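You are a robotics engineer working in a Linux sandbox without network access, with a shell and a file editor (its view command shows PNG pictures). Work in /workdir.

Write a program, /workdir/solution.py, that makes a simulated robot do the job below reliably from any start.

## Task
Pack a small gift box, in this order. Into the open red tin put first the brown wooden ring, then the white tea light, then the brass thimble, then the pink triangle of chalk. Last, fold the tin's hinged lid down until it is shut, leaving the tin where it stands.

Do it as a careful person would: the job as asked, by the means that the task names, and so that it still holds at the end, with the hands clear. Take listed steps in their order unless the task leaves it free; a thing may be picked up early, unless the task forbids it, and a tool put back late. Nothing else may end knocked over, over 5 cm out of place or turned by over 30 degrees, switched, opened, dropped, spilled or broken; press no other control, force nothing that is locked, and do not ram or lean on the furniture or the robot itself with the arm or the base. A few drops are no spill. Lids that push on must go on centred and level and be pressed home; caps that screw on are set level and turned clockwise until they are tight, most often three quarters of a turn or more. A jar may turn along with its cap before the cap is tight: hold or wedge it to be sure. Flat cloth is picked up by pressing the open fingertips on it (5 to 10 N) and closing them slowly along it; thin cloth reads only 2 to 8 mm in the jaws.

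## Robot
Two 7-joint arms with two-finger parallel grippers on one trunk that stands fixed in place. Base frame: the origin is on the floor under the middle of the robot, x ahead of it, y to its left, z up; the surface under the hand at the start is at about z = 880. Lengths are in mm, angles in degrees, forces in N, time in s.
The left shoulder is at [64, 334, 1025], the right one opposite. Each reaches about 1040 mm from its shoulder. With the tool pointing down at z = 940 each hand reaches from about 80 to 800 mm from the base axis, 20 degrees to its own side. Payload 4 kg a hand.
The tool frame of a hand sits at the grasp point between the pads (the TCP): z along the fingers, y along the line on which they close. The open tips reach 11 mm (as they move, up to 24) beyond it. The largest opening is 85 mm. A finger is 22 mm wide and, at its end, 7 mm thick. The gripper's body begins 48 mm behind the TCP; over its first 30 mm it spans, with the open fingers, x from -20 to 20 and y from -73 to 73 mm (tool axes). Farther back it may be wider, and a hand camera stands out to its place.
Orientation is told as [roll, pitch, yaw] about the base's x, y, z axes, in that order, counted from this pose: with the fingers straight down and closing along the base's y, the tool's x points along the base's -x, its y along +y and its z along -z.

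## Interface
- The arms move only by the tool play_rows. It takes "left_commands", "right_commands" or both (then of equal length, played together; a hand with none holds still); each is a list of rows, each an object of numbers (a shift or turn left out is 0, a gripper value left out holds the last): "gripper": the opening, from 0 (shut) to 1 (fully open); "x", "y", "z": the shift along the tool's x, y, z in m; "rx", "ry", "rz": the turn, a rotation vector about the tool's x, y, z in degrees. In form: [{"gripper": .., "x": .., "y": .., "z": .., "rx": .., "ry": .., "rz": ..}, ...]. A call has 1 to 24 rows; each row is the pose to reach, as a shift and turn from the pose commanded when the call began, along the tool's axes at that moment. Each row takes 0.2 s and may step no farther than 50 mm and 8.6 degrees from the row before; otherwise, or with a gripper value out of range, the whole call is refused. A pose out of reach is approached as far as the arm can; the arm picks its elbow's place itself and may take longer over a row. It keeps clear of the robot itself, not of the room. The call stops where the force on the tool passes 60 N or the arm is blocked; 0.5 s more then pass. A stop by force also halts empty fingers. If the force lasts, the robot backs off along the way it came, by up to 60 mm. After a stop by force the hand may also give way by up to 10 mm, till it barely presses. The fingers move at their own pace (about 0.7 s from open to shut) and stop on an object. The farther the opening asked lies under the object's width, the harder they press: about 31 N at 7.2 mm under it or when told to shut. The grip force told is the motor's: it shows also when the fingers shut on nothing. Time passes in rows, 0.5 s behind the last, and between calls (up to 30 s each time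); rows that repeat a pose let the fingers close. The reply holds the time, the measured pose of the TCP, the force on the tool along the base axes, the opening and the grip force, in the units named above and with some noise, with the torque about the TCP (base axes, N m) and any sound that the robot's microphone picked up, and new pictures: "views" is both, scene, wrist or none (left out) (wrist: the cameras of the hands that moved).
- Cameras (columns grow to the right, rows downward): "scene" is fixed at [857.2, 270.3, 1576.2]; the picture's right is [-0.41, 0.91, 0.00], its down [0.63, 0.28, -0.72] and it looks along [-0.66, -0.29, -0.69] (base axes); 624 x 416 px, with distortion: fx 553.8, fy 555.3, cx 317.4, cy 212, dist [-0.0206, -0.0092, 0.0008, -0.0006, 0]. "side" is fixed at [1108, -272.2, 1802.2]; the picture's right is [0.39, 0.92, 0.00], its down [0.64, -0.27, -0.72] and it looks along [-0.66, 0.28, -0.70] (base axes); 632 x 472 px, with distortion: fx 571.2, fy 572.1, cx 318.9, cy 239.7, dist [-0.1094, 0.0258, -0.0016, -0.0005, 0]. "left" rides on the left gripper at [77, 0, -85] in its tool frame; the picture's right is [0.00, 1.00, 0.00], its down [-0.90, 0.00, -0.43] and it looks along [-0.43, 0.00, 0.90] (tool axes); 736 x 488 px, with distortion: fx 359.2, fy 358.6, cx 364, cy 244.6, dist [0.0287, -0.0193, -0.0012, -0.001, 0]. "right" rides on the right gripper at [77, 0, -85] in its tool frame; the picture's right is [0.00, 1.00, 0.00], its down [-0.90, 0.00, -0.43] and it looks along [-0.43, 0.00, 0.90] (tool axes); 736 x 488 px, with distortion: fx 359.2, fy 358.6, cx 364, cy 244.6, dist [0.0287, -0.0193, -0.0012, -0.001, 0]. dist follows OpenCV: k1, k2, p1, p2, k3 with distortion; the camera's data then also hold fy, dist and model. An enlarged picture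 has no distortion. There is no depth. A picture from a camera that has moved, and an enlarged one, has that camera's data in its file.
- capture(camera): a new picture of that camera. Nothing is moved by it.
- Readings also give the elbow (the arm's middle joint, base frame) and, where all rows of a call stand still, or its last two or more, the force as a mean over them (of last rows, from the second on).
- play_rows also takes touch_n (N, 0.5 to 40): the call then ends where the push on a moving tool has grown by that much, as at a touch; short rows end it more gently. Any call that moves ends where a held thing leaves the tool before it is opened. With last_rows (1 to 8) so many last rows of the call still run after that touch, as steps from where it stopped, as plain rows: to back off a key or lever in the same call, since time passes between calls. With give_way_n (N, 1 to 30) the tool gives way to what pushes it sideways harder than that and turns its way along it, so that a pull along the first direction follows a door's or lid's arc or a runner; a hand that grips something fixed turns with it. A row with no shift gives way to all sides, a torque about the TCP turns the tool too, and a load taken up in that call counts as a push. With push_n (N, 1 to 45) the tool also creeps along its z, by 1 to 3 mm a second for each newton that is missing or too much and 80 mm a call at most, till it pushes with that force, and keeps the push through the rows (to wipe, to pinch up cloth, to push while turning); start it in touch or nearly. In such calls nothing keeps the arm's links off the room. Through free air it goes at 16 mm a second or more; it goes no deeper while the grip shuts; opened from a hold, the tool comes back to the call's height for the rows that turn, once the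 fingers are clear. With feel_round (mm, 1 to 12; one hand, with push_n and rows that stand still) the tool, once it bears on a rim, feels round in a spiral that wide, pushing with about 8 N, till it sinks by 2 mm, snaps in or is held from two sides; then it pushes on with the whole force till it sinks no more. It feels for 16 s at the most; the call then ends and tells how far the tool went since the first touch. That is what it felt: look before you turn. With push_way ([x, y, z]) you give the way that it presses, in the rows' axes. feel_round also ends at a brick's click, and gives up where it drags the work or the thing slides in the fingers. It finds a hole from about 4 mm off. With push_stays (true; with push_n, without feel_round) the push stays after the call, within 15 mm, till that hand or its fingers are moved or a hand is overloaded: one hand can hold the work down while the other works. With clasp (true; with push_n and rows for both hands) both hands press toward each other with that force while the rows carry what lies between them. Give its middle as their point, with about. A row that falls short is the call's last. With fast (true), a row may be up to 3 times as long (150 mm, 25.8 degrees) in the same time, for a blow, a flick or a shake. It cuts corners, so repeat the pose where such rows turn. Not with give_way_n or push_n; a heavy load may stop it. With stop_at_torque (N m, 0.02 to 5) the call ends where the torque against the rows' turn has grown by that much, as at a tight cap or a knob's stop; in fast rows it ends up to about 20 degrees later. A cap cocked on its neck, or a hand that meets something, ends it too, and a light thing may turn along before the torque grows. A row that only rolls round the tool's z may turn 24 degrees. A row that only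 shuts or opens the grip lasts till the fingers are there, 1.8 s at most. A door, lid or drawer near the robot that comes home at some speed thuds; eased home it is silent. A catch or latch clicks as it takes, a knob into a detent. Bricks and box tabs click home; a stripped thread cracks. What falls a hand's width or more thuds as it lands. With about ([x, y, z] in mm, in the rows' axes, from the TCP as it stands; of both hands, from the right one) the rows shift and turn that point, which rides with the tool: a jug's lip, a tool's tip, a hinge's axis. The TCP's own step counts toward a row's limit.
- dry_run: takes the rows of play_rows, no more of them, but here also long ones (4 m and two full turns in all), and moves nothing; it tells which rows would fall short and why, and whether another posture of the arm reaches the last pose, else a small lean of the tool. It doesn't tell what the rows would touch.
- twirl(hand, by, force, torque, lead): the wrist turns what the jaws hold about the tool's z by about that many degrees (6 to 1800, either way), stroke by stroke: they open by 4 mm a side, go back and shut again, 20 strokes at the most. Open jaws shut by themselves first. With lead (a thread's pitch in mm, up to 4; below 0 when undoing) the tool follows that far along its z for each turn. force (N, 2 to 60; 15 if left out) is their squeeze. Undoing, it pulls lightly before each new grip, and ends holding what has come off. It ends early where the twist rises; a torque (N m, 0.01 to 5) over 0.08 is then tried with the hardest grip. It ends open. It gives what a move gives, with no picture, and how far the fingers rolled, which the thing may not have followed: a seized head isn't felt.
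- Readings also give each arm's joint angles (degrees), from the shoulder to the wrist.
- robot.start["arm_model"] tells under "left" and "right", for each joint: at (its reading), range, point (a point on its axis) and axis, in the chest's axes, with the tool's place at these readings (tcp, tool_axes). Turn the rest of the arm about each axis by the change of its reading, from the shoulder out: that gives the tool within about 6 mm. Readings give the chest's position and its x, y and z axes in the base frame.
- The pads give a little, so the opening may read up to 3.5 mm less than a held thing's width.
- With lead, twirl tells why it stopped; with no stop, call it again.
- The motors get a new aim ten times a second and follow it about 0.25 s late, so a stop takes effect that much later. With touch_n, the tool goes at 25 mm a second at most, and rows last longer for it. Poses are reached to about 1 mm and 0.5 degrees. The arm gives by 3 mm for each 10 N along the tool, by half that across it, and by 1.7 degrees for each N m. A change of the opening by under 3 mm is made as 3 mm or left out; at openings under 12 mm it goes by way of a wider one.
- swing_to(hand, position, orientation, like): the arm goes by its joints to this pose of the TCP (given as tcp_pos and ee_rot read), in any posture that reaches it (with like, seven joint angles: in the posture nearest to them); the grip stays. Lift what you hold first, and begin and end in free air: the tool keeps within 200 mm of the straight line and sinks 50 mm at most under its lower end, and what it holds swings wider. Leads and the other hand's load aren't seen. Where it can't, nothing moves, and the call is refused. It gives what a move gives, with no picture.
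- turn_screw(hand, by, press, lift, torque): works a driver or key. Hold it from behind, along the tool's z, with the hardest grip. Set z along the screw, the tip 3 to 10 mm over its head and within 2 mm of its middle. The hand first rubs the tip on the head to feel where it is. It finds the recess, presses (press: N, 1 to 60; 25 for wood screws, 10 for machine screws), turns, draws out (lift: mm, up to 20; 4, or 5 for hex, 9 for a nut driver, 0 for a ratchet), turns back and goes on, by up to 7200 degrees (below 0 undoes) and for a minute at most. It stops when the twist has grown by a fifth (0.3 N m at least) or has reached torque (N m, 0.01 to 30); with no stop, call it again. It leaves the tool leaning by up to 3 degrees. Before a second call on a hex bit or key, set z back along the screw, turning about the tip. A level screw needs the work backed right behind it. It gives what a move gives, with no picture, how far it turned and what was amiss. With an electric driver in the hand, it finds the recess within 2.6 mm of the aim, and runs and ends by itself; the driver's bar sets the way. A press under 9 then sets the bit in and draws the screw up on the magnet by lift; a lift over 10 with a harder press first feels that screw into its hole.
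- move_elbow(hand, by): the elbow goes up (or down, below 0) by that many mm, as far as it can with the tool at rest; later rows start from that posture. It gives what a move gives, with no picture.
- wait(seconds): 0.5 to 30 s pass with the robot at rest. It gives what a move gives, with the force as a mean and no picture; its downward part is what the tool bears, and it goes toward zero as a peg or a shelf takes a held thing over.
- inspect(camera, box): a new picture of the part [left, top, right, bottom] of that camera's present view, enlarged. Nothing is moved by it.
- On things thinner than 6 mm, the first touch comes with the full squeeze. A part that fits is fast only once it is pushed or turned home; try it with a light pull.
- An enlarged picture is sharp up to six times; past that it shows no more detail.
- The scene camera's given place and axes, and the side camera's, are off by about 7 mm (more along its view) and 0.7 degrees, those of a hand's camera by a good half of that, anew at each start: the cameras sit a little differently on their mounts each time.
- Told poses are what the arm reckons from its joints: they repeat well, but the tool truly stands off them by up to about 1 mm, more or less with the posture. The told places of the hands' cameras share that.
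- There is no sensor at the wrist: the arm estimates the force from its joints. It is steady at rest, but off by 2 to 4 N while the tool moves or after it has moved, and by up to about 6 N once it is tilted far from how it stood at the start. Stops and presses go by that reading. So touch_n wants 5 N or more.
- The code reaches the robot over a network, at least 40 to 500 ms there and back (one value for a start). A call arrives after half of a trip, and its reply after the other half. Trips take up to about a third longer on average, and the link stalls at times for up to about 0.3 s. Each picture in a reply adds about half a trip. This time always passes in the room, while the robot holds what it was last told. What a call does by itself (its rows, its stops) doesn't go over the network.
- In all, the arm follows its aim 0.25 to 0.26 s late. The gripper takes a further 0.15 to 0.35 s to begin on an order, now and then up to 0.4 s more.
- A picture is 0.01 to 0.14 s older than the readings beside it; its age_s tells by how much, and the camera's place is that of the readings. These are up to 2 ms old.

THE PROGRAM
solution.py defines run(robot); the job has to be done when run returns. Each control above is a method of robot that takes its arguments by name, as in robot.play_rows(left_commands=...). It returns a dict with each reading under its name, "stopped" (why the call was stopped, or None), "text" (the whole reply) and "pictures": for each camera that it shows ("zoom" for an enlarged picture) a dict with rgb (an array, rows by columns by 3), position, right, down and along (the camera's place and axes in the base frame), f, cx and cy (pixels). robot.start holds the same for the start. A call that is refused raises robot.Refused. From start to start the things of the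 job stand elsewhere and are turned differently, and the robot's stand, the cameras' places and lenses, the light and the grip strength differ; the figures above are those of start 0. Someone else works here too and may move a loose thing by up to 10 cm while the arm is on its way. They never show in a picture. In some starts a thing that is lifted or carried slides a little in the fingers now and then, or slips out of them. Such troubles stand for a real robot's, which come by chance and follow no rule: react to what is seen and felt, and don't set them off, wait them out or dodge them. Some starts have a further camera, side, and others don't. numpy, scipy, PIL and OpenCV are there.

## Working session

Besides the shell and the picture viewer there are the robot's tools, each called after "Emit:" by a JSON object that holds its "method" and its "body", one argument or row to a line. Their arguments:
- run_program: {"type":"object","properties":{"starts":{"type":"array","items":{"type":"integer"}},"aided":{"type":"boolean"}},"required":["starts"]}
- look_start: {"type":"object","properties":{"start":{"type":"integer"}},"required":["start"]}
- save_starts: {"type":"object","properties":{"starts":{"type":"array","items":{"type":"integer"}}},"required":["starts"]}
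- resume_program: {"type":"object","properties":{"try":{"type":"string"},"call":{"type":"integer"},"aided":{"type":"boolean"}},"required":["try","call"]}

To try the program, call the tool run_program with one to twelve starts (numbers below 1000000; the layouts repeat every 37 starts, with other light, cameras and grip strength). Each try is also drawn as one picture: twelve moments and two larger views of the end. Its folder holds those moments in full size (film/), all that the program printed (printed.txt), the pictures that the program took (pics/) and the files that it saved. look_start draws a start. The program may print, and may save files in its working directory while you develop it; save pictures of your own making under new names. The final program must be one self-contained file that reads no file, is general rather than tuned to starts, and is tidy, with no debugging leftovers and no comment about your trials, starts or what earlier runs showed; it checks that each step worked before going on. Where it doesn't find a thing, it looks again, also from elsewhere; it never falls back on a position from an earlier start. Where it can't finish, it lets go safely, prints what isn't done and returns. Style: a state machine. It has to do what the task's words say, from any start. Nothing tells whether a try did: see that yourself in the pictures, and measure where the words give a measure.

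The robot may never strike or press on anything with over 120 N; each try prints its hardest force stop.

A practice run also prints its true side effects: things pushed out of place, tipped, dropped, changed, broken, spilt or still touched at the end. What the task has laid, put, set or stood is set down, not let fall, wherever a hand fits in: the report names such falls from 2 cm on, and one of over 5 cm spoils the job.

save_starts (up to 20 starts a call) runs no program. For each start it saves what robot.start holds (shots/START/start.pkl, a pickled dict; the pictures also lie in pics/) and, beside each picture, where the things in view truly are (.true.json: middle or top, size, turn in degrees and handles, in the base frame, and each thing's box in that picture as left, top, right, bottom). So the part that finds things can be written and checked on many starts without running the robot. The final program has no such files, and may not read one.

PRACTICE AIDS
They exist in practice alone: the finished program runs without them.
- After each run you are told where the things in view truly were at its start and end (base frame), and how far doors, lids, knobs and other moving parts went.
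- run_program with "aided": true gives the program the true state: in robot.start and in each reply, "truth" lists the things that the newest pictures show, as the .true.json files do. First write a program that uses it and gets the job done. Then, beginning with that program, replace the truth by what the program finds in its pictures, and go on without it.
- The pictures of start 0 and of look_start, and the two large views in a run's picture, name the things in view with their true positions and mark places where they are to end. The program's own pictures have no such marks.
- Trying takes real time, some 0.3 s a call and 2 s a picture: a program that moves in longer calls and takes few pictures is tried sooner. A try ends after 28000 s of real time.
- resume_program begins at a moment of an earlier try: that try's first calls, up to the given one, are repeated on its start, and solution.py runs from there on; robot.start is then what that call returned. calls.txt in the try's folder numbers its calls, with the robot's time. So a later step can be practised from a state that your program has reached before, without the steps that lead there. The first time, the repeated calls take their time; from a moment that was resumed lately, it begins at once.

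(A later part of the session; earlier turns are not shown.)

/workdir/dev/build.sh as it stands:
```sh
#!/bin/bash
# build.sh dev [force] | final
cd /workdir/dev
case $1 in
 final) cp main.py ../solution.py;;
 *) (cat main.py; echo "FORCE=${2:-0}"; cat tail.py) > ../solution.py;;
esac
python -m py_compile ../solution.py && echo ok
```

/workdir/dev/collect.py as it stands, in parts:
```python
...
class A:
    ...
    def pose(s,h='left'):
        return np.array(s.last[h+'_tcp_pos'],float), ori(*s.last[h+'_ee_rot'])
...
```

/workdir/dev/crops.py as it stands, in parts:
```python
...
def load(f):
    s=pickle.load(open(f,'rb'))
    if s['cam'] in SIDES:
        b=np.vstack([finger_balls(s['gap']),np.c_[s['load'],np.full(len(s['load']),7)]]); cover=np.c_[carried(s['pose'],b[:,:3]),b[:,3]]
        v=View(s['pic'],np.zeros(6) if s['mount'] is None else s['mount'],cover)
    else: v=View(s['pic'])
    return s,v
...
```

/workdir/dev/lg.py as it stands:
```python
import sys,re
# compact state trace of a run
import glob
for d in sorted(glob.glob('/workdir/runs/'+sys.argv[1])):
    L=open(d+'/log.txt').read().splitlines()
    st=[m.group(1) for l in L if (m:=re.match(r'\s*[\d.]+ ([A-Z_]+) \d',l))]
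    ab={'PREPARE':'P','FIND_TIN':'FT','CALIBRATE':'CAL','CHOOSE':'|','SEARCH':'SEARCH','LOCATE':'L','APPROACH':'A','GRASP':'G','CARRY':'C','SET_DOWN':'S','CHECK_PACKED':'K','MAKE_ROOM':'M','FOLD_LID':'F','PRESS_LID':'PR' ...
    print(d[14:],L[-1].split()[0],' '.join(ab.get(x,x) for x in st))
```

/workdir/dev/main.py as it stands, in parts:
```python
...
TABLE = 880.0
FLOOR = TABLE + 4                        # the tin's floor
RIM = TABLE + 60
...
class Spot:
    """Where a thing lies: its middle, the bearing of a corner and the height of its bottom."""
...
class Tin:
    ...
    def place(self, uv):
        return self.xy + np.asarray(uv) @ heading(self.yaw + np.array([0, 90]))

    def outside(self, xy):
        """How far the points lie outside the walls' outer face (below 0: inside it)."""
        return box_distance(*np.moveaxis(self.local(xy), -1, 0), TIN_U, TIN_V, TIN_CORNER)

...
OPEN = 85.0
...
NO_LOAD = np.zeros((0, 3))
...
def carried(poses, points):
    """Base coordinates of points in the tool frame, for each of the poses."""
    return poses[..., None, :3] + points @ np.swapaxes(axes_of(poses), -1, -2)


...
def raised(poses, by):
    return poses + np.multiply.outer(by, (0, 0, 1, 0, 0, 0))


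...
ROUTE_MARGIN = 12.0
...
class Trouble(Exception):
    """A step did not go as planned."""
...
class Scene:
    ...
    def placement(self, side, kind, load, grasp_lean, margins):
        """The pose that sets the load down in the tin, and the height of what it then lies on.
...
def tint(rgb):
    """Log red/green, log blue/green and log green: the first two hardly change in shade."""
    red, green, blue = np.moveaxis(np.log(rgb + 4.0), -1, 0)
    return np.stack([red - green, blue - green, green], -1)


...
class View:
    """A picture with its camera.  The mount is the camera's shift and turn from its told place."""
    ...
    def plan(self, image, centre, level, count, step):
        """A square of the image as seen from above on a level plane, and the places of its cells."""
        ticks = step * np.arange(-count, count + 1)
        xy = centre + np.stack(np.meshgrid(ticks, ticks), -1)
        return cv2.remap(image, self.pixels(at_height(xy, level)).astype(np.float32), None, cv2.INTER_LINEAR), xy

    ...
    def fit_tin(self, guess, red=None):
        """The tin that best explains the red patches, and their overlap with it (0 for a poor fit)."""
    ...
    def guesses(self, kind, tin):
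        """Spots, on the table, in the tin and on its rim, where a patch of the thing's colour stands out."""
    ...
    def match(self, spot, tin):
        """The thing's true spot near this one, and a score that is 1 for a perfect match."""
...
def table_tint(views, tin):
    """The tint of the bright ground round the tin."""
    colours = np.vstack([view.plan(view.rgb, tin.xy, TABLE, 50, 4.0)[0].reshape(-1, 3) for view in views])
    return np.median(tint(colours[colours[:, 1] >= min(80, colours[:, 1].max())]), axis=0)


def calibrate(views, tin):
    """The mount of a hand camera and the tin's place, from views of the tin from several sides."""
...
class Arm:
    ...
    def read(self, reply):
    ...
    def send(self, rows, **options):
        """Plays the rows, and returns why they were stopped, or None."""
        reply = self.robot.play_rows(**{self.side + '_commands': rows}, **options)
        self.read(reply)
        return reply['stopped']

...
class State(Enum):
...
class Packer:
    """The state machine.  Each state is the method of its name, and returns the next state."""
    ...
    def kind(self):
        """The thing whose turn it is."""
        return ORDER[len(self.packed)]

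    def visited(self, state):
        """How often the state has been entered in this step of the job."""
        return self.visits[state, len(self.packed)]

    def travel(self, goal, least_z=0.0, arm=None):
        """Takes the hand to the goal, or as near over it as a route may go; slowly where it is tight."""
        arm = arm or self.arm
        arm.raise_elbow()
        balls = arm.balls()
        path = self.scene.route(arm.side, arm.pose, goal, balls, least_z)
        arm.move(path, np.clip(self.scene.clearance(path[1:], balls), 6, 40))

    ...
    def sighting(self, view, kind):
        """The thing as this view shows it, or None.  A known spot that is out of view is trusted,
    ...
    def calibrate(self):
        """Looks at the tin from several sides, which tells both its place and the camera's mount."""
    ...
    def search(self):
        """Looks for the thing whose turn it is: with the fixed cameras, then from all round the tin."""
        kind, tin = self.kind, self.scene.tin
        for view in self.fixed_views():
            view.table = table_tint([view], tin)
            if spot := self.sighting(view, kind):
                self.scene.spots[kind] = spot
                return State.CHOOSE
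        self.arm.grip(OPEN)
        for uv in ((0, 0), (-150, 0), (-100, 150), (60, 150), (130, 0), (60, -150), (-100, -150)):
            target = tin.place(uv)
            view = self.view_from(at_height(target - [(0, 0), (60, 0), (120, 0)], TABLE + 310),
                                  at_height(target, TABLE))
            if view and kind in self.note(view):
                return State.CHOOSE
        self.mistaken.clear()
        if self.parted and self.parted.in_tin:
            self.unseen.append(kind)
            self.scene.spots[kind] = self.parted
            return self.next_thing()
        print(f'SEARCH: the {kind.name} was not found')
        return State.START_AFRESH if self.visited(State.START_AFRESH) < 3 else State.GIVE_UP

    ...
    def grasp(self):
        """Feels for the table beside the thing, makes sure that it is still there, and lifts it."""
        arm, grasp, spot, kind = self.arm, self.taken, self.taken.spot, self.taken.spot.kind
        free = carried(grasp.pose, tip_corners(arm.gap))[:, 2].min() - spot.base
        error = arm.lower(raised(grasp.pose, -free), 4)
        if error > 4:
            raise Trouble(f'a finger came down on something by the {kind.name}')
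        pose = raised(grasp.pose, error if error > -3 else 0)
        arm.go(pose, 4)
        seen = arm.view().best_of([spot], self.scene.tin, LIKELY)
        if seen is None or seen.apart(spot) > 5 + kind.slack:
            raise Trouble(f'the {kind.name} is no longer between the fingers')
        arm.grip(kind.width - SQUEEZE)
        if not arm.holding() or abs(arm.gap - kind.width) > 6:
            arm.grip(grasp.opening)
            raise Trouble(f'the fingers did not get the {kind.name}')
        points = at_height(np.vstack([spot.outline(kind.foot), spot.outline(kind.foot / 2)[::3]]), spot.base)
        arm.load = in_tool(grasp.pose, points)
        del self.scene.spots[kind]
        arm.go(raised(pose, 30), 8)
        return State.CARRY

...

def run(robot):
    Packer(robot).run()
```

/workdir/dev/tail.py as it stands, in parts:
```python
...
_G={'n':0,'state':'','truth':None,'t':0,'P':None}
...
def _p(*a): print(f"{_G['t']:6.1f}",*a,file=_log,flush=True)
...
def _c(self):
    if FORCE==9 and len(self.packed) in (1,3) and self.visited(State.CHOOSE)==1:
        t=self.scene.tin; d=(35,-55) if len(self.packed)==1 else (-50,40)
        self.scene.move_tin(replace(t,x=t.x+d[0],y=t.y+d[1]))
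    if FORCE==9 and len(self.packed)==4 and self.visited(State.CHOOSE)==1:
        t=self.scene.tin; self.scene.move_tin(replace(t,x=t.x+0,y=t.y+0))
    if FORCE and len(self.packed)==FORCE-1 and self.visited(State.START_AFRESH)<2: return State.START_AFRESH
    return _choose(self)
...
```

```bash
cd /workdir/runs/031_start361122 && ls pics | grep png | tr '\n' ' '; echo; cat printed.txt | head -5; python - <<'EOF'
import json,glob,numpy as np
for f in sorted(glob.glob('pics/*.json')):
    d=json.load(open(f))
    if 'position' in d: print(f[5:-5],np.round(d['position']).astype(int),end=' | ')
EOF
```

```text
000_left.png 000_right.png 000_scene.png 000_side.png 006_left.png 010_left.png 012_left.png 015_left.png 017_left.png 020_left.png 022_left.png 026_left.png 032_left.png 039_left.png 048_left.png 061_left.png 063_left.png 065_left.png 069_left.png 075_left.png 082_left.png 093_left.png 096_left.png 098_left.png 101_left.png 106_left.png 116_left.png 118_left.png 120_left.png 122_left.png 124_left.png 125_scene.png 126_side.png 128_left.png 130_left.png 132_left.png 134_left.png 139_scene.png 140_side.png 143_left.png 146_left.png 148_left.png 150_left.png 151_scene.png 152_side.png 154_left.png 156_left.png 158_left.png 160_left.png 161_scene.png 162_side.png 164_left.png 166_left.png 168_left.png 170_left.png 180_right.png 183_right.png 186_right.png 189_right.png 190_scene.png 191_side.png 193_right.png 195_right.png 197_right.png 199_right.png 200_scene.png 201_side.png 203_right.png 205_right.png 207_right.png 209_right.png 210_scene.png 211_side.png 213_right.png 215_right.png 217_right.png 219_right.png 223_scene.png 224_side.png 
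CARRY: the thing slipped out of the fingers
CHECK_PACKED: the brass thimble is not seen in the tin
CHECK_PACKED: the brass thimble is not seen in the tin
CHECK_PACKED: the brass thimble is not seen in the tin
CHECK_PACKED: the brass thimble is not seen in the tin
000_left [ 343  186 1237] | 000_right [ 334 -206 1237] | 000_scene [1033   87 1923] | 000_side [ 768 -787 1688] | 006_left [ 246   30 1288] | 010_left [ 285   -5 1259] | 012_left [ 397   -3 1169] | 015_left [ 495 -115 1169] | 017_left [ 593  -30 1179] | 020_left [ 489  -76 1160] | 022_left [ 491 -151 1158] | 026_left [ 478 -186 1028] | 032_left [ 477 -184  988] | 039_left [ 408   -4 1062] | 048_left [ 494    1 1110] | 061_left [ 493    1 1108] | 063_left [ 402   39 1158] | 065_left [ 351  -17 1160] | 069_left [ 348  -63 1010] | 075_left [349 -61 971] | 082_left [ 408   -3 1034] | 093_left [ 493    2 1109] | 096_left [ 404  -81 1158] | 098_left [ 404 -158 1162] | 101_left [ 435 -203 1002] | 106_left [ 436 -203  964] | 116_left [ 493    3 1110] | 118_left [ 493    1 1109] | 120_left [ 483   27 1110] | 122_left [ 484  -24 1108] | 124_left [ 493    1 1109] | 125_scene [1033   87 1923] | 126_side [ 768 -787 1688] | 128_left [ 494    1 1109] | 130_left [ 482   26 1109] | 132_left [ 484  -24 1108] | 134_left [ 494    2 1108] | 139_scene [1033   87 1923] | 140_side [ 768 -787 1688] | 143_left [ 494    3 1110] | 146_left [ 484   25 1109] | 148_left [ 484  -24 1108] | 150_left [ 493    2 1110] | 151_scene [1033   87 1923] | 152_side [ 768 -787 1688] | 154_left [ 494    1 1108] | 156_left [ 483   27 1110] | 158_left [ 484  -24 1110] | 160_left [ 493    2 1108] | 161_scene [1033   87 1923] | 162_side [ 768 -787 1688] | 164_left [ 494    1 1110] | 166_left [ 484   28 1110] | 168_left [ 484  -24 1109] | 170_left [ 493    1 1108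] | 180_right [ 288    0 1259] | 183_right [ 400    1 1170] | 186_right [ 499  112 1169] | 189_right [ 596   26 1179] | 190_scene [1033   87 1923] | 191_side [ 768 -787 1688] | 193_right [ 492    0 1109] | 195_right [ 484   26 1109] | 197_right [ 483  -25 1110] | 199_right [ 492    1 1109] | 200_scene [1033   87 1923] | 201_side [ 768 -787 1688] | 203_right [ 494   -1 1109] | 205_right [ 483   25 1110] | 207_right [ 483  -25 1110] | 209_right [ 493    1 1108] | 210_scene [1033   87 1923] | 211_side [ 768 -787 1688] | 213_right [ 494   -1 1110] | 215_right [ 482   25 1110] | 217_right [ 483  -26 1110] | 219_right [ 494    0 1108] | 223_scene [1033   87 1923] | 224_side [ 768 -787 1688] | 
```

```bash
cd /workdir/runs/031_start361122 && python - <<'EOF'
import json,numpy as np,cv2
from PIL import Image
tiles=[]
for n in ('116_left','120_left','122_left','193_right','195_right','197_right'):
    d=json.load(open(f'pics/{n}.json')); im=np.array(Image.open(f'pics/{n}.png').convert('RGB'))
    p=np.array([485,-10,892.])-d['position']; z=p@d['along']; c=int(d['cx']+d['f']*(p@d['right'])/z); r=int(d['cy']+d['f']*(p@d['down'])/z)
    t=cv2.getRectSubPix(im,(200,200),(c,r)); t=cv2.resize(t,(400,400),interpolation=cv2.INTER_CUBIC); cv2.putText(t,n,(4,16),0,.55,(255,255,0),1); tiles.append(t)
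Image.fromarray(np.vstack([np.hstack(tiles[:3]),np.hstack(tiles[3:])])).save('/workdir/dev/fail361122.png')
print(d.keys())
EOF
```

```text
dict_keys(['position', 'right', 'down', 'along', 'f', 'cx', 'cy', 'fy', 'dist', 'model', 'age_s'])
```

View /workdir/dev/fail361122.png

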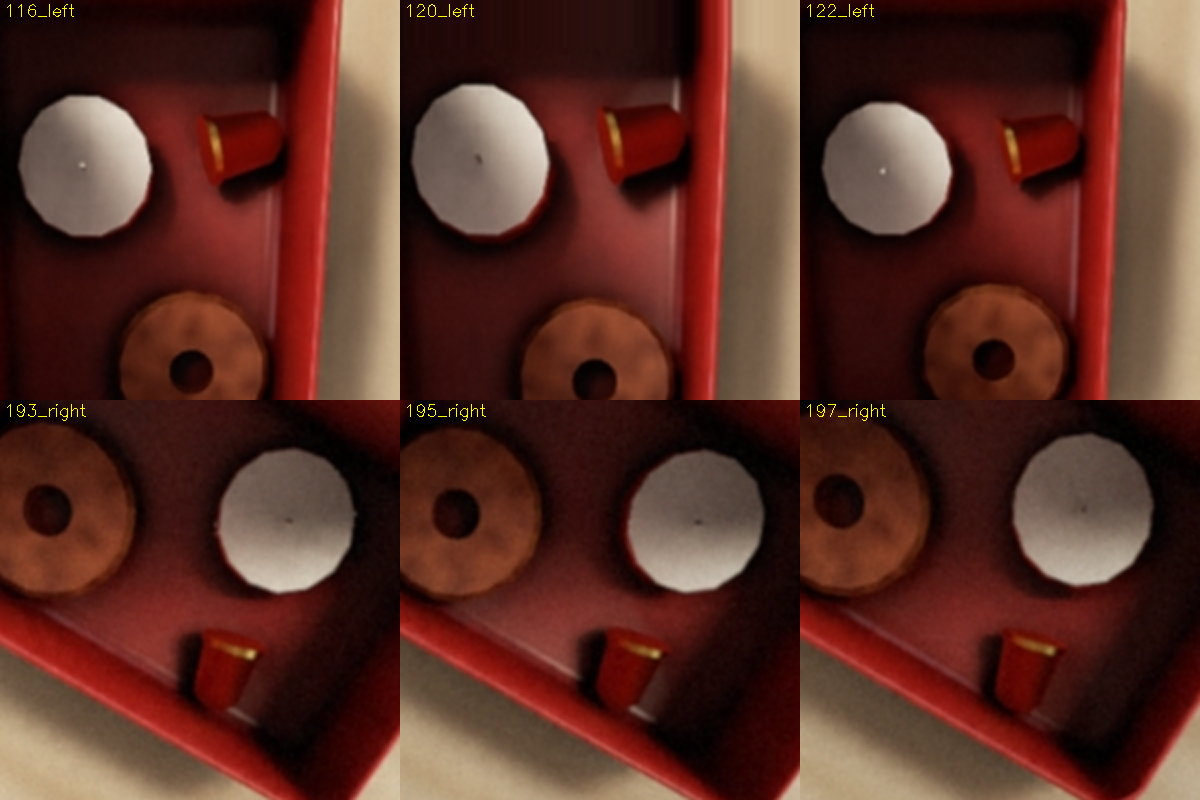

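```bash
cd /workdir/dev && cat > rp.py <<'EOF'
import json,glob,numpy as np,cv2,main as M
from PIL import Image
from dataclasses import replace
np.set_printoptions(precision=2,suppress=True,linewidth=200)
def pic(run,n):
    d=json.load(open(f'../runs/{run}/pics/{n}.json')); d['rgb']=np.array(Image.open(f'../runs/{run}/pics/{n}.png').convert('RGB')); return d
def calib(run,names,tin):
    vs=[M.View(pic(run,n)) for n in names]; mount,tin=M.calibrate(vs,tin); return mount,M.table_tint(vs,tin),tin
if __name__=='__main__':
    run='031_start361122'
    for names,tests in ((('010_left','012_left','015_left','017_left'),('093_left','116_left','120_left','122_left')),(('180_right','183_right','186_right','189_right'),('193_right','195_right','197_right'))):
        mount,table,tin=calib(run,names,M.Tin(500,0,0,92))
        for n in tests:
            v=M.View(pic(run,n),mount,(),table); t,o=v.fit_tin(tin)
            out=[]
            for shape in (M.THIMBLE,M.FALLEN_THIMBLE):
                s,sc=v.match(M.Spot(shape,np.array([471.,-27]),base=M.FLOOR),t)
                gs=[(g.base,*v.match(g,t)) for g in v.guesses(shape,t)]
                out.append((s.xy.round(),round(float(sc),2),[(int(b),g.xy.round().tolist(),round(float(x),2)) for b,g,x in gs if x>0.15]))
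            print(n,round(o,2),*out)
            if n!='093_left':
                rgb,xy=v.plan(v.rgb,np.array([471.,-27]),892,4,1.0); T=(M.tint(rgb)-table).reshape(-1,3); print('    tint',np.percentile(T,[10,50,90],axis=0).T.tolist().__repr__()[:0],np.percentile(T,[10,50,90],axis=0).T.ravel())
    for n in ('125_scene','126_side'):
        v=M.View(pic(run,n)); v.table=M.table_tint([v],tin)
        for shape in (M.THIMBLE,M.FALLEN_THIMBLE):
            print(n,shape.slack,[(int(g.base),s.xy.round().tolist(),round(float(x),2)) for g in v.guesses(shape,tin) for s,x in [v.match(g,tin)] if x>0.3])
EOF
python rp.py 2>&1 | sed 's/array//g'; grep -l "" /dev/null; ls ../runs | grep -v "^03[01]" | tr '\n' ' ' | cut -c1-1500
```

```text
093_left 0.97 (([470., -27.]), 0.01, []) (([461., -37.]), 0.12, [])
116_left 0.97 (([479., -25.]), 0.27, [(884, [479.0, -25.0], 0.27)]) (([465., -28.]), 0.36, [])
    tint  [ 1.96  2.07  2.19 -0.62 -0.45 -0.31 -2.89 -2.77 -2.63]
120_left 0.98 (([479., -25.]), 0.28, [(884, [479.0, -25.0], 0.28)]) (([467., -27.]), 0.4, [(884, [467.0, -27.0], 0.4)])
    tint  [ 1.98  2.13  2.28 -0.48 -0.38 -0.27 -3.02 -2.82 -2.72]
122_left 0.95 (([479., -26.]), 0.3, [(884, [479.0, -26.0], 0.3)]) (([466., -27.]), 0.41, [(884, [466.0, -27.0], 0.42), (884, [488.0, 7.0], 0.26), (884, [498.0, -36.0], 0.22)])
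    tint  [ 1.94  2.05  2.21 -0.57 -0.43 -0.3  -2.96 -2.77 -2.66]
193_right 0.99 (([479., -26.]), 0.3, [(884, [479.0, -26.0], 0.3)]) (([464., -28.]), 0.4, [])
    tint  [ 1.88  2.06  2.32 -0.65 -0.45 -0.18 -2.99 -2.68 -2.52]
195_right 0.99 (([479., -26.]), 0.29, [(884, [479.0, -26.0], 0.29)]) (([465., -28.]), 0.38, [])
    tint  [ 1.93  2.17  2.44 -0.56 -0.37 -0.19 -3.11 -2.86 -2.62]
197_right 0.99 (([479., -26.]), 0.31, [(884, [479.0, -26.0], 0.31)]) (([465., -28.]), 0.45, [(884, [466.0, -28.0], 0.46), (884, [480.0, 11.0], 0.2), (884, [501.0, -37.0], 0.22)])
    tint  [ 1.85  2.03  2.31 -0.59 -0.42 -0.2  -3.04 -2.76 -2.6 ]
125_scene 0.0 []
125_scene 2.0 []
126_side 0.0 []
126_side 2.0 [(884, [461.0, 54.0], 0.45), (884, [486.0, 6.0], 0.56), (884, [463.0, 29.0], 0.55)]
003_start0 004_start0 005_start0 006_start2 007_start1 007_start12 007_start14 007_start16 007_start20 007_start25 007_start28 007_start3 007_start4 007_start6 007_start8 007_start9 008_start0 009_start0 009_start1 009_start14 009_start3 010_start20 010_start22 010_start25 010_start32 010_start6 010_start9 011_start20 012_start20 013_start20 014_start20 015_start20 016_start20 016_start25 016_start9 017_start9 018_start9 019_start9 020_start25 020_start38 020_start42 020_start44 020_start47 020_start48 020_start50 020_start51 021_start38 021_start43 021_start52 021_start53 021_start59 021_start65 021_start67 021_start69 021_start75 021_start83 022_start43 023_start38 023_start43 023_start48 023_start75 024_start43 024_start55 024_start79 024_start90 025_start111 025_start113 025_start114 025_start115 025_start118 025_start119 025_start123 025_start128 025_start130 025_start131 025_start132 025_start134 026_start135 027_start137 028_start138 028_start140 028_start142 029_start121 029_start122 029_start124 029_start126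 029_start129 029_start141 029_start144 029_start145 029_start146 029_start147 
```

```bash
cd /workdir/dev && cp main.py main_v5.py && python - <<'EOF'
s=open('main.py').read()
def rep(a,b):
    global s
    assert s.count(a)==1,(s.count(a),a)
    s=s.replace(a,b)
rep('''            if spot := self.sighting(view, kind):
                self.scene.spots[kind] = spot
                return State.CHOOSE
''','''            spot = self.sighting(view, kind)
            if spot and spot.base == TABLE:               # they do not see the tin's inside well
                self.scene.spots[kind] = spot
                return State.CHOOSE
''')
rep('''        if self.parted and self.parted.in_tin:
            self.unseen.append(kind)
            self.scene.spots[kind] = self.parted
''','''        if self.parted and tin.outside(self.parted.xy) < 30:
            self.unseen.append(kind)
            self.scene.spots[kind] = replace(self.parted, base=FLOOR)
''')
rep('''        del self.scene.spots[kind]
        raise Trouble(f'the {kind.name} is not seen in the tin')
''','''        self.mistaken.append(self.scene.spots.pop(kind))
        raise Trouble(f'the {kind.name} is not seen in the tin')
''')
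open('main.py','w').write(s)
t=open('tail.py').read()
t=t.replace('''def run(robot):
''','''if FORCE>=10:
    _carry=Packer.carry; _which={10:(0,),11:(1,),12:(2,),13:(3,),14:(0,1,2,3),15:(2,3),16:(1,2)}[FORCE]
    def _drop(self):
        if len(self.packed) not in _which or self.visited(State.CARRY)>1: return _carry(self)
        _G['state']='drop'; _p('DROP',len(self.packed))
        arm=self.arm; rng=np.random.default_rng(int(abs(arm.pose[0])*10+abs(arm.pose[1])*1000))
        self.target,self.level=self.scene.placement(arm.side,self.taken.spot.kind,arm.load,self.taken.pose[3],(2.5,1))
        goal=raised(self.target,RIM+ROUTE_MARGIN-self.level)
        goal[:2]+=self.scene.tin.place(rng.uniform((-48,-62),(15,62)))-carried(goal,arm.load).mean(0)[:2]
        goal[5]+=rng.uniform(-10,30)
        self.travel(goal); load,arm.load=arm.load,NO_LOAD
        arm.send([{'gripper':(arm.gap+10)/OPEN}]); arm.send([{'gripper':arm.asked/OPEN}]); arm.load=load
        raise Trouble('probe drop')
    Packer.carry=_drop
def run(robot):
''')
t=t.replace("if FORCE and len(self.packed)==FORCE-1","if 0<FORCE<6 and len(self.packed)==FORCE-1")
open('tail.py','w').write(t)
EOF
grep -n "def sighting" -A16 main.py; ./build.sh dev 15
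```

```text
1030:    def sighting(self, view, kind):
1031-        """The thing as this view shows it, or None.  A known spot that is out of view is trusted,
1032-        unless the thing shows right under the camera."""
1033-        tin, known = self.scene.tin, self.scene.spots.get(kind)
1034-        handled = kind == self.kind and self.visited(State.GRASP) > 0
1035-        shapes = (THIMBLE, FALLEN_THIMBLE) if handled and kind == THIMBLE else (kind,)
1036-        in_view = known is not None and view.shows(known, tin)
1037-        if in_view and (spot := view.best_of([replace(known, kind=shape) for shape in shapes], tin)):
1038-            return spot
1039-        guesses = [guess for shape in shapes for guess in view.guesses(shape, tin)
1040-                   if (handled or guess.base == TABLE)
1041-                   and (known is None or in_view or np.linalg.norm(guess.xy - view.eye[:2]) < 150)
1042-                   and not any(wrong.kind == kind and wrong.apart(guess) < 25 for wrong in self.mistaken)]
1043-        return view.best_of(guesses, tin)
1044-
1045-    def note(self, view):
1046-        """Enters the things still to pack that the view shows, and returns their spots."""
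ok
```

Emit:
{"method": "run_program", "body": {
  "starts": [200,201,202,203,204,205,206,207,208,209],
  "aided": true
}}

```text
start 200: the program ran to its end; ended at 234 s after 139 calls; force stops 0; side effects: none; picture: runs/032_start200/film.png
truly, at the start (base frame, mm): cedar ring middle [283.0, 82.0, 885.0], turned 87.0 degrees; red hinged tin top [500.0, -50.0, 884.0], turned -90.0 degrees; tea light middle [342.0, 14.0, 887.0], turned -87.0 degrees; thimble middle [466.0, -144.0, 890.0], turned -4.0 degrees; tailors chalk middle [493.0, 117.0, 883.0], turned 3.0 degrees; red hinged tin lid middle [551.0, -50.0, 988.0], turned to 92.0 degrees (shut 0.0, open 105.0); red hinged tin middle [500.0, -50.0, 910.0], turned -90.0 degrees; striped tea towel middle [499.0, -360.0, 881.0], its own corners [[719.0, -496.0, 881.0], [691.0, -196.0, 881.0], [289.0, -230.0, 881.0], [318.0, -530.0, 881.0]], 100% lying open
truly, at the end (base frame, mm): cedar ring middle [488.0, -11.0, 889.0], turned -44.0 degrees; tea light middle [520.0, -68.0, 891.0], turned 168.0 degrees; thimble middle [513.0, -94.0, 892.0], turned -134.0 degrees; tailors chalk middle [472.0, -58.0, 887.0], turned -156.0 degrees; red hinged tin lid middle [499.0, -49.0, 943.0], turned to -0.0 degrees (shut 0.0, open 105.0); ironing press plug middle [305.0, -610.0, 928.0], turned 90.0 degrees; striped tea towel middle [499.0, -360.0, 881.0], its own corners [[719.0, -496.0, 881.0], [691.0, -196.0, 881.0], [289.0, -230.0, 881.0], [318.0, -530.0, 881.0]], 100% lying open
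truly, parts that move: red hinged tin lid turns from 0 (shut) to 105 (open) degrees: 92 at the start, -0 to 92 on the way, -0 at the end
GRASP: the white tea light is no longer between the fingers
CARRY: probe drop
CARRY: probe drop
All four things are in the tin, and its lid is shut.

start 201: the program ran to its end; ended at 229 s after 128 calls; force stops 0; side effects: none; picture: runs/032_start201/film.png
truly, at the start (base frame, mm): cedar ring middle [368.0, -214.0, 885.0], turned 3.0 degrees; red hinged tin top [500.0, -100.0, 884.0], turned -90.0 degrees; tea light middle [285.0, -153.0, 887.0], turned 33.0 degrees; thimble middle [429.0, -106.0, 890.0], turned -118.0 degrees; tailors chalk middle [313.0, -77.0, 883.0], turned -174.0 degrees; red hinged tin lid middle [551.0, -100.0, 988.0], turned to 92.0 degrees (shut 0.0, open 105.0); striped tea towel middle [500.0, -410.0, 881.0], its own corners [[720.0, -546.0, 881.0], [691.0, -246.0, 881.0], [289.0, -280.0, 881.0], [318.0, -580.0, 881.0]], 100% lying open; red hinged tin middle [500.0, -100.0, 910.0], turned -90.0 degrees; ironing press plug middle [305.0, -660.0, 928.0], turned 90.0 degrees; ironing press cord middle [547.0, -650.0, 895.0]
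truly, at the end (base frame, mm): cedar ring middle [485.0, -63.0, 889.0], turned -95.0 degrees; red hinged tin top [500.0, -100.0, 884.0], turned -90.0 degrees; tea light middle [517.0, -120.0, 891.0], turned -58.0 degrees; thimble middle [529.0, -153.0, 892.0], turned -106.0 degrees; tailors chalk middle [528.0, -135.0, 902.0], turned -136.0 degrees; red hinged tin lid middle [499.0, -100.0, 943.0], turned to -0.0 degrees (shut 0.0, open 105.0); ironing press plug middle [305.0, -660.0, 928.0], turned 90.0 degrees; striped tea towel middle [500.0, -410.0, 881.0], its own corners [[720.0, -546.0, 881.0], [691.0, -246.0, 881.0], [289.0, -280.0, 881.0], [318.0, -580.0, 881.0]], 100% lying open
truly, parts that move: red hinged tin lid turns from 0 (shut) to 105 (open) degrees: 92 at the start, -0 to 92 on the way, -0 at the end
CARRY: probe drop
CARRY: probe drop
All four things are in the tin, and its lid is shut.

start 202: the program ran to its end; ended at 266 s after 155 calls; force stops 0; side effects: none; picture: runs/032_start202/film.png
truly, at the start (base frame, mm): cedar ring middle [348.0, -60.0, 885.0], turned 103.0 degrees; red hinged tin top [450.0, -50.0, 884.0], turned -90.0 degrees; tea light middle [458.0, 143.0, 887.0], turned -118.0 degrees; thimble middle [284.0, 136.0, 890.0], turned 176.0 degrees; tailors chalk middle [385.0, 170.0, 883.0], turned 73.0 degrees; red hinged tin lid middle [501.0, -50.0, 988.0], turned to 92.0 degrees (shut 0.0, open 105.0); red hinged tin middle [450.0, -50.0, 910.0], turned -90.0 degrees; striped tea towel middle [449.0, -360.0, 881.0], its own corners [[669.0, -496.0, 881.0], [641.0, -196.0, 881.0], [239.0, -230.0, 881.0], [268.0, -530.0, 881.0]], 100% lying open
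truly, at the end (base frame, mm): cedar ring middle [435.0, -11.0, 889.0], turned -61.0 degrees; red hinged tin top [450.0, -49.0, 884.0], turned -90.0 degrees; tea light middle [468.0, -71.0, 891.0], turned 166.0 degrees; thimble middle [477.0, -22.0, 892.0], turned 24.0 degrees; tailors chalk middle [432.0, -65.0, 887.0], turned 1.0 degrees; red hinged tin lid middle [448.0, -49.0, 943.0], turned to -0.0 degrees (shut 0.0, open 105.0); ironing press plug middle [255.0, -610.0, 928.0], turned 90.0 degrees; striped tea towel middle [449.0, -360.0, 881.0], its own corners [[669.0, -496.0, 881.0], [641.0, -196.0, 881.0], [239.0, -230.0, 881.0], [268.0, -530.0, 881.0]], 100% lying open; ironing press cord middle [497.0, -600.0, 895.0]
truly, parts that move: red hinged tin lid turns from 0 (shut) to 105 (open) degrees: 92 at the start, -0 to 92 on the way, -0 at the end
CARRY: probe drop
CARRY: probe drop
All four things are in the tin, and its lid is shut.

start 203: the program ran to its end; ended at 252 s after 147 calls; force stops 0; side effects: none; picture: runs/032_start203/film.png
truly, at the start (base frame, mm): cedar ring middle [281.0, -131.0, 885.0], turned -144.0 degrees; red hinged tin top [500.0, -50.0, 884.0], turned -90.0 degrees; tea light middle [417.0, -84.0, 887.0], turned 100.0 degrees; thimble middle [296.0, 24.0, 890.0], turned 161.0 degrees; tailors chalk middle [362.0, 138.0, 883.0], turned 25.0 degrees; red hinged tin lid middle [551.0, -50.0, 988.0], turned to 92.0 degrees (shut 0.0, open 105.0); striped tea towel middle [500.0, -360.0, 881.0], its own corners [[720.0, -496.0, 881.0], [691.0, -196.0, 881.0], [289.0, -230.0, 881.0], [318.0, -530.0, 881.0]], 100% lying open; red hinged tin middle [500.0, -50.0, 910.0], turned -90.0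 degrees
truly, at the end (base frame, mm): cedar ring middle [488.0, -14.0, 889.0], turned 60.0 degrees; red hinged tin top [500.0, -50.0, 884.0], turned -90.0 degrees; tea light middle [517.0, -70.0, 891.0], turned 74.0 degrees; thimble middle [469.0, -73.0, 892.0], turned -169.0 degrees; tailors chalk middle [482.0, -30.0, 897.0], turned -88.0 degrees; red hinged tin lid middle [499.0, -50.0, 943.0], turned to -0.0 degrees (shut 0.0, open 105.0); ironing press plug middle [305.0, -610.0, 928.0], turned 90.0 degrees; striped tea towel middle [500.0, -360.0, 881.0], its own corners [[720.0, -496.0, 881.0], [691.0, -196.0, 881.0], [289.0, -230.0, 881.0], [318.0, -530.0, 881.0]], 100% lying open
truly, parts that move: red hinged tin lid turns from 0 (shut) to 105 (open) degrees: 92 at the start, -0 to 92 on the way, -0 at the end
CARRY: probe drop
CARRY: the thing slipped out of the fingers
CARRY: the thing slipped out of the fingers
All four things are in the tin, and its lid is shut.

start 204: the program ran to its end; ended at 256 s after 137 calls; force stops 0; side effects: none; picture: runs/032_start204/film.png
truly, at the start (base frame, mm): cedar ring middle [346.0, -130.0, 885.0], turned 158.0 degrees; red hinged tin top [450.0, -50.0, 884.0], turned -90.0 degrees; tea light middle [502.0, 135.0, 887.0], turned -140.0 degrees; thimble middle [357.0, 151.0, 890.0], turned 36.0 degrees; tailors chalk middle [429.0, 155.0, 883.0], turned 73.0 degrees; red hinged tin lid middle [501.0, -50.0, 988.0], turned to 92.0 degrees (shut 0.0, open 105.0); red hinged tin middle [450.0, -50.0, 910.0], turned -90.0 degrees; striped tea towel middle [449.0, -360.0, 881.0], its own corners [[669.0, -496.0, 881.0], [641.0, -196.0, 881.0], [239.0, -230.0, 881.0], [268.0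, -530.0, 881.0]], 100% lying open
truly, at the end (base frame, mm): cedar ring middle [435.0, -11.0, 889.0], turned -23.0 degrees; red hinged tin top [449.0, -49.0, 884.0], turned -90.0 degrees; tea light middle [465.0, -69.0, 891.0], turned 165.0 degrees; thimble middle [423.0, -64.0, 892.0], turned 49.0 degrees; tailors chalk middle [443.0, -20.0, 897.0], turned -76.0 degrees; red hinged tin lid middle [448.0, -49.0, 943.0], turned to -0.0 degrees (shut 0.0, open 105.0); ironing press plug middle [255.0, -610.0, 928.0], turned 90.0 degrees; striped tea towel middle [449.0, -360.0, 881.0], its own corners [[669.0, -496.0, 881.0], [641.0, -196.0, 881.0], [239.0, -230.0, 881.0], [268.0, -530.0, 881.0]], 100% lying open; ironing press cord middle [497.0, -600.0, 895.0]
truly, parts that move: red hinged tin lid turns from 0 (shut) to 105 (open) degrees: 92 at the start, -0 to 92 on the way, -0 at the end
CARRY: probe drop
CARRY: probe drop
All four things are in the tin, and its lid is shut.

start 205: the program ran to its end; ended at 320 s after 189 calls; force stops 0; side effects: none; picture: runs/032_start205/film.png
truly, at the start (base frame, mm): cedar ring middle [346.0, -109.0, 885.0], turned 164.0 degrees; red hinged tin top [550.0, 0.0, 884.0], turned -90.0 degrees; tea light middle [340.0, 88.0, 887.0], turned 4.0 degrees; thimble middle [356.0, 38.0, 890.0], turned -83.0 degrees; tailors chalk middle [676.0, 131.0, 883.0], turned -179.0 degrees; red hinged tin lid middle [601.0, 0.0, 988.0], turned to 92.0 degrees (shut 0.0, open 105.0); red hinged tin middle [550.0, 0.0, 910.0], turned -90.0 degrees; striped tea towel middle [549.0, -310.0, 881.0], its own corners [[769.0, -446.0, 881.0], [741.0, -146.0, 881.0], [339.0, -180.0, 881.0], [368.0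, -480.0, 881.0]], 100% lying open
truly, at the end (base frame, mm): cedar ring middle [536.0, 36.0, 889.0], turned -19.0 degrees; tea light middle [568.0, -21.0, 891.0], turned 67.0 degrees; thimble middle [549.0, 42.0, 904.0], turned -23.0 degrees; tailors chalk middle [533.0, -27.0, 887.0], turned 180.0 degrees; red hinged tin lid middle [549.0, 0.0, 943.0], turned to -0.0 degrees (shut 0.0, open 105.0); ironing press plug middle [355.0, -560.0, 928.0], turned 90.0 degrees
truly, parts that move: red hinged tin lid turns from 0 (shut) to 105 (open) degrees: 92 at the start, -0 to 92 on the way, -0 at the end
CARRY: probe drop
CARRY: probe drop
GRASP: the thing slipped out of the fingers
All four things are in the tin, and its lid is shut.

start 206: the program ran to its end; ended at 238 s after 130 calls; force stops 0; side effects: none; picture: runs/032_start206/film.png
truly, at the start (base frame, mm): cedar ring middle [422.0, -62.0, 885.0], turned -55.0 degrees; red hinged tin top [550.0, -50.0, 884.0], turned -90.0 degrees; tea light middle [526.0, 95.0, 887.0], turned -101.0 degrees; thimble middle [480.0, 106.0, 890.0], turned 2.0 degrees; tailors chalk middle [456.0, 157.0, 883.0], turned -145.0 degrees; red hinged tin lid middle [601.0, -50.0, 988.0], turned to 92.0 degrees (shut 0.0, open 105.0); red hinged tin middle [550.0, -50.0, 910.0], turned -90.0 degrees; striped tea towel middle [549.0, -360.0, 881.0], its own corners [[769.0, -496.0, 881.0], [741.0, -196.0, 881.0], [339.0, -230.0, 881.0], [368.0, -530.0, 881.0]], 100% lying open
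truly, at the end (base frame, mm): cedar ring middle [536.0, -16.0, 889.0], turned 127.0 degrees; red hinged tin top [550.0, -50.0, 884.0], turned -90.0 degrees; tea light middle [568.0, -71.0, 891.0], turned -122.0 degrees; thimble middle [530.0, -94.0, 894.0], turned -82.0 degrees; tailors chalk middle [550.0, -36.0, 896.0], turned 34.0 degrees; red hinged tin lid middle [549.0, -50.0, 943.0], turned to -0.0 degrees (shut 0.0, open 105.0); ironing press plug middle [355.0, -610.0, 928.0], turned 90.0 degrees
truly, parts that move: red hinged tin lid turns from 0 (shut) to 105 (open) degrees: 92 at the start, -0 to 92 on the way, -0 at the end
CARRY: probe drop
CARRY: probe drop
All four things are in the tin, and its lid is shut.

start 207: the program ran to its end; ended at 257 s after 156 calls; force stops 0; side effects: none; picture: runs/032_start207/film.png
truly, at the start (base frame, mm): cedar ring middle [350.0, -55.0, 885.0], turned 37.0 degrees; red hinged tin top [450.0, 0.0, 884.0], turned -90.0 degrees; tea light middle [251.0, -83.0, 887.0], turned 43.0 degrees; thimble middle [328.0, 212.0, 890.0], turned -55.0 degrees; tailors chalk middle [506.0, 132.0, 883.0], turned 85.0 degrees; red hinged tin lid middle [501.0, 0.0, 988.0], turned to 92.0 degrees (shut 0.0, open 105.0); red hinged tin middle [450.0, 0.0, 910.0], turned -90.0 degrees; striped tea towel middle [450.0, -310.0, 881.0], its own corners [[670.0, -446.0, 881.0], [641.0, -146.0, 881.0], [239.0, -180.0, 881.0], [268.0, -480.0, 881.0]], 100% lying open
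truly, at the end (base frame, mm): cedar ring middle [436.0, 37.0, 889.0], turned -123.0 degrees; tea light middle [467.0, -20.0, 891.0], turned -52.0 degrees; thimble middle [468.0, 29.0, 892.0], turned 148.0 degrees; tailors chalk middle [438.0, -18.0, 887.0], turned -22.0 degrees; red hinged tin lid middle [451.0, 2.0, 943.0], turned to -0.0 degrees (shut 0.0, open 105.0); ironing press plug middle [255.0, -560.0, 928.0], turned 90.0 degrees; striped tea towel middle [450.0, -310.0, 881.0], its own corners [[670.0, -446.0, 881.0], [641.0, -146.0, 881.0], [239.0, -180.0, 881.0], [268.0, -480.0, 881.0]], 100% lying open; ironing press cord middle [497.0, -550.0, 895.0]
truly, parts that move: red hinged tin lid turns from 0 (shut) to 105 (open) degrees: 92 at the start, -0 to 92 on the way, -0 at the end
CARRY: probe drop
SET_DOWN: the thing slipped out of the fingers
CARRY: probe drop
All four things are in the tin, and its lid is shut.

start 208: the program ran to its end; ended at 240 s after 127 calls; force stops 0; side effects: none; picture: runs/032_start208/film.png
truly, at the start (base frame, mm): cedar ring middle [341.0, 119.0, 885.0], turned -91.0 degrees; red hinged tin top [500.0, 0.0, 884.0], turned -90.0 degrees; tea light middle [274.0, -33.0, 887.0], turned 93.0 degrees; thimble middle [512.0, 134.0, 890.0], turned 66.0 degrees; tailors chalk middle [399.0, -72.0, 883.0], turned -40.0 degrees; red hinged tin lid middle [551.0, 0.0, 988.0], turned to 92.0 degrees (shut 0.0, open 105.0); red hinged tin middle [500.0, 0.0, 910.0], turned -90.0 degrees; striped tea towel middle [499.0, -310.0, 881.0], its own corners [[719.0, -446.0, 881.0], [691.0, -146.0, 881.0], [289.0, -180.0, 881.0], [318.0, -480.0, 881.0]], 100% lying open
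truly, at the end (base frame, mm): cedar ring middle [488.0, 34.0, 889.0], turned 138.0 degrees; tea light middle [516.0, -21.0, 891.0], turned 2.0 degrees; thimble middle [470.0, 30.0, 902.0], turned -134.0 degrees; tailors chalk middle [504.0, 35.0, 897.0], turned 99.0 degrees; red hinged tin lid middle [499.0, 0.0, 943.0], turned to -0.0 degrees (shut 0.0, open 105.0); ironing press plug middle [305.0, -560.0, 928.0], turned 90.0 degrees; striped tea towel middle [499.0, -310.0, 881.0], its own corners [[719.0, -446.0, 881.0], [691.0, -146.0, 881.0], [289.0, -180.0, 881.0], [318.0, -480.0, 881.0]], 100% lying open
truly, parts that move: red hinged tin lid turns from 0 (shut) to 105 (open) degrees: 92 at the start, -0 to 92 on the way, -0 at the end
CARRY: probe drop
CARRY: probe drop
All four things are in the tin, and its lid is shut.

start 209: the program ran to its end; ended at 407 s after 194 calls; force stops 0; side effects: none; picture: runs/032_start209/film.png
truly, at the start (base frame, mm): cedar ring middle [333.0, -11.0, 885.0], turned 125.0 degrees; red hinged tin top [500.0, 0.0, 884.0], turned -90.0 degrees; tea light middle [406.0, 228.0, 887.0], turned -24.0 degrees; thimble middle [356.0, 89.0, 890.0], turned -48.0 degrees; tailors chalk middle [307.0, 138.0, 883.0], turned 169.0 degrees; red hinged tin lid middle [551.0, 0.0, 988.0], turned to 92.0 degrees (shut 0.0, open 105.0); red hinged tin middle [500.0, 0.0, 910.0], turned -90.0 degrees; striped tea towel middle [499.0, -310.0, 881.0], its own corners [[719.0, -446.0, 881.0], [691.0, -146.0, 881.0], [289.0, -180.0, 881.0], [318.0, -480.0, 881.0]], 100% lying open
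truly, at the end (base frame, mm): cedar ring middle [488.0, 38.0, 889.0], turned -58.0 degrees; red hinged tin top [500.0, 0.0, 884.0], turned -90.0 degrees; tea light middle [518.0, -23.0, 891.0], turned -114.0 degrees; thimble middle [527.0, 29.0, 892.0], turned 57.0 degrees; tailors chalk middle [472.0, -34.0, 887.0], turned 137.0 degrees; red hinged tin lid middle [499.0, 0.0, 943.0], turned to -0.0 degrees (shut 0.0, open 105.0); ironing press plug middle [305.0, -560.0, 928.0], turned 90.0 degrees; striped tea towel middle [499.0, -310.0, 881.0], its own corners [[719.0, -446.0, 881.0], [691.0, -146.0, 881.0], [289.0, -180.0, 881.0], [318.0, -480.0, 881.0]], 100% lying open
truly, parts that move: red hinged tin lid turns from 0 (shut) to 105 (open) degrees: 92 at the start, -0 to 92 on the way, -0 at the end
CARRY: probe drop
GRASP: the fingers did not get the brass thimble
GRASP: the fingers did not get the brass thimble
CARRY: probe drop
All four things are in the tin, and its lid is shut.
```

```bash
cd /workdir/dev && python lg.py '032_*' | sed 's/.*S K M//' | cut -c1-200; cat > fd.py <<'EOF'
# dataset: views into the tin after the thimble was dropped (pos) / before it was handled (neg)
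import glob,pickle,numpy as np,main as M,rp
def load():
    out=[]
    for f in sorted(glob.glob('../runs/0*/s*_*_left.pkl')+glob.glob('../runs/0*/s*_*_right.pkl')):
        run=f.split('/')[2]
        if int(run[:3])<25 or not any(k in f for k in ('check_packed','recover','make_room')): continue
        d=pickle.load(open(f,'rb'))
        if d['npacked'] not in (1,2) or d['truth'] is None or d['mount'] is None: continue
        t=[x for x in d['truth'] if x['name']=='thimble']; tin=M.Tin(**d['tin'])
        c=None
        if t and tin.outside(np.array(t[0]['centre'][:2],float))<0: c=(np.array(t[0]['centre'],float),t[0]['tilt'])
        if c is not None and c[1]<20 and not run.startswith('03'): continue
        out.append(dict(name=run+'/'+f.split('/')[3][:4],pic=d['pic'],mount=d['mount'],table=d['tint'],tin=tin,true=c,spots=d['spots']))
    run='031_start361122'
    for names,tests in ((('010_left','012_left','015_left','017_left'),('116_left','120_left','122_left')),(('180_right','183_right','186_right','189_right'),('193_right','197_right'))):
        mount,table,tin=rp.calib(run,names,M.Tin(500,0,0,92))
        for n in tests: out.append(dict(name=run+'/'+n,pic=rp.pic(run,n),mount=mount,table=table,tin=tin,true=(np.array([471.,-27,892]),90),spots={}))
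    return out
if __name__=='__main__':
    import cv2; from PIL import Image
    D=load(); pickle.dump(D,open('fd.pkl','wb')); tiles=[]; seen=set()
    print(len(D),sum(d['true'] is not None for d in D))
    for d in D:
        if d['true'] is None: continue
        v=M.View(d['pic'],d['mount'],(),d['table']); c,tilt=d['true']
        rgb,_=v.plan(v.rgb,c[:2],c[2]+2,3,1.0); T=np.median((M.tint(rgb)-v.table).reshape(-1,3),0)
        sc=[round(float(v.match(M.Spot(k,c[:2],base=M.FLOOR),d['tin'])[1]),2) for k in (M.THIMBLE,M.FALLEN_THIMBLE)]
        print(d['name'][4:],int(c[2]),tilt,T,sc)
        rgb,_=v.plan(d['pic']['rgb'],c[:2],c[2]+2,90,0.33); cv2.putText(rgb,d['name'][9:],(2,12),0,.4,(255,255,0),1); tiles.append(rgb)
    tiles+=[0*tiles[0]]*(-len(tiles)%6)
    Image.fromarray(np.vstack([np.hstack(tiles[i:i+6]) for i in range(0,len(tiles),6)])).save('fd.png')
EOF
python fd.py
```

```text
 | L A G RECOVER | L A G C S K | L A G DROP RECOVER | K | L A G DROP RECOVER | K | F PR KL end
 | L A G C S K | L A G DROP RECOVER | K | L A G DROP RECOVER | K | F PR KL end
 | L A G C S K | L A L A G DROP RECOVER | L A G C S K | L A G DROP RECOVER | K | F PR KL end
 | L A G C S K | L A G DROP RECOVER | K | L A L A G DROP RECOVER | L A G C RECOVER | K | F PR KL end
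 | L A G C S K | L A G DROP RECOVER | K | L A G DROP RECOVER | K | F PR KL end
 | L SEARCH | L A G C S K | L A G DROP RECOVER | L K | L A G DROP RECOVER | L A G RECOVER | L A G C S K | F PR KL end
 | L A G C S K | L A G DROP RECOVER | K | L A G DROP RECOVER | L K | F PR KL end
 | L A G C S K | L A G DROP RECOVER | L A A G C S RECOVER | K | L A G DROP RECOVER | K | F PR KL end
 | L A G C S K | L A G DROP RECOVER | L K | L A G DROP RECOVER | K | F PR KL end
 | L A G C S K | L A L A G DROP RECOVER | L A G RECOVER | L A G RECOVER | START_AFRESH | L A G C S K | L A G DROP RECOVER | K | F PR KL end
104 25
start200/s027 892 98 [ 0.85 -1.06 -1.35] [0.66, 0.25]
start200/s028 892 98 [ 0.84 -1.07 -1.31] [0.69, 0.22]
start201/s022 892 98 [ 1.96 -0.01 -3.47] [0.12, 0.6]
start201/s023 892 98 [ 1.97 -0.07 -3.32] [0.22, 0.65]
start202/s031 892 98 [ 0.63 -0.94 -1.53] [0.66, 0.3]
start203/s022 892 98 [ 0.86 -0.76 -2.03] [0.48, 0.29]
start203/s023 892 98 [ 0.75 -0.75 -1.86] [0.5, 0.29]
start204/s025 892 98 [ 1.26 -0.65 -2.56] [0.4, 0.37]
start204/s026 892 98 [ 1.03 -0.75 -2.2 ] [0.42, 0.3]
start204/s027 892 98 [ 1.32 -0.57 -2.57] [0.39, 0.44]
start204/s028 892 98 [ 0.71 -0.92 -1.68] [0.6, 0.25]
start205/s027 904 0 [ 0.34 -0.86 -0.98] [0.89, 0.22]
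start205/s029 904 0 [ 0.34 -0.86 -1.08] [0.86, 0.22]
start206/s022 894 0 [ 0.17 -0.63 -0.19] [0.95, 0.27]
start206/s023 894 0 [ 0.16 -0.63 -0.28] [0.96, 0.28]
start207/s029 892 98 [ 0.47 -0.91 -1.15] [0.77, 0.17]
start207/s030 892 98 [ 0.49 -0.92 -1.2 ] [0.76, 0.17]
start208/s022 902 97 [ 0.31 -0.71 -0.65] [0.82, 0.22]
start208/s024 902 97 [ 0.32 -0.66 -0.69] [0.81, 0.22]
start209/s043 892 98 [ 1.65 -0.62 -2.43] [0.3, 0.56]
start361122/116_left 892 90 [ 2.08 -0.47 -2.74] [0.27, 0.37]
start361122/120_left 892 90 [ 2.13 -0.39 -2.8 ] [0.28, 0.39]
start361122/122_left 892 90 [ 2.05 -0.43 -2.76] [0.3, 0.41]
start361122/193_right 892 90 [ 2.06 -0.46 -2.67] [0.3, 0.4]
start361122/197_right 892 90 [ 2.01 -0.41 -2.72] [0.31, 0.45]
```

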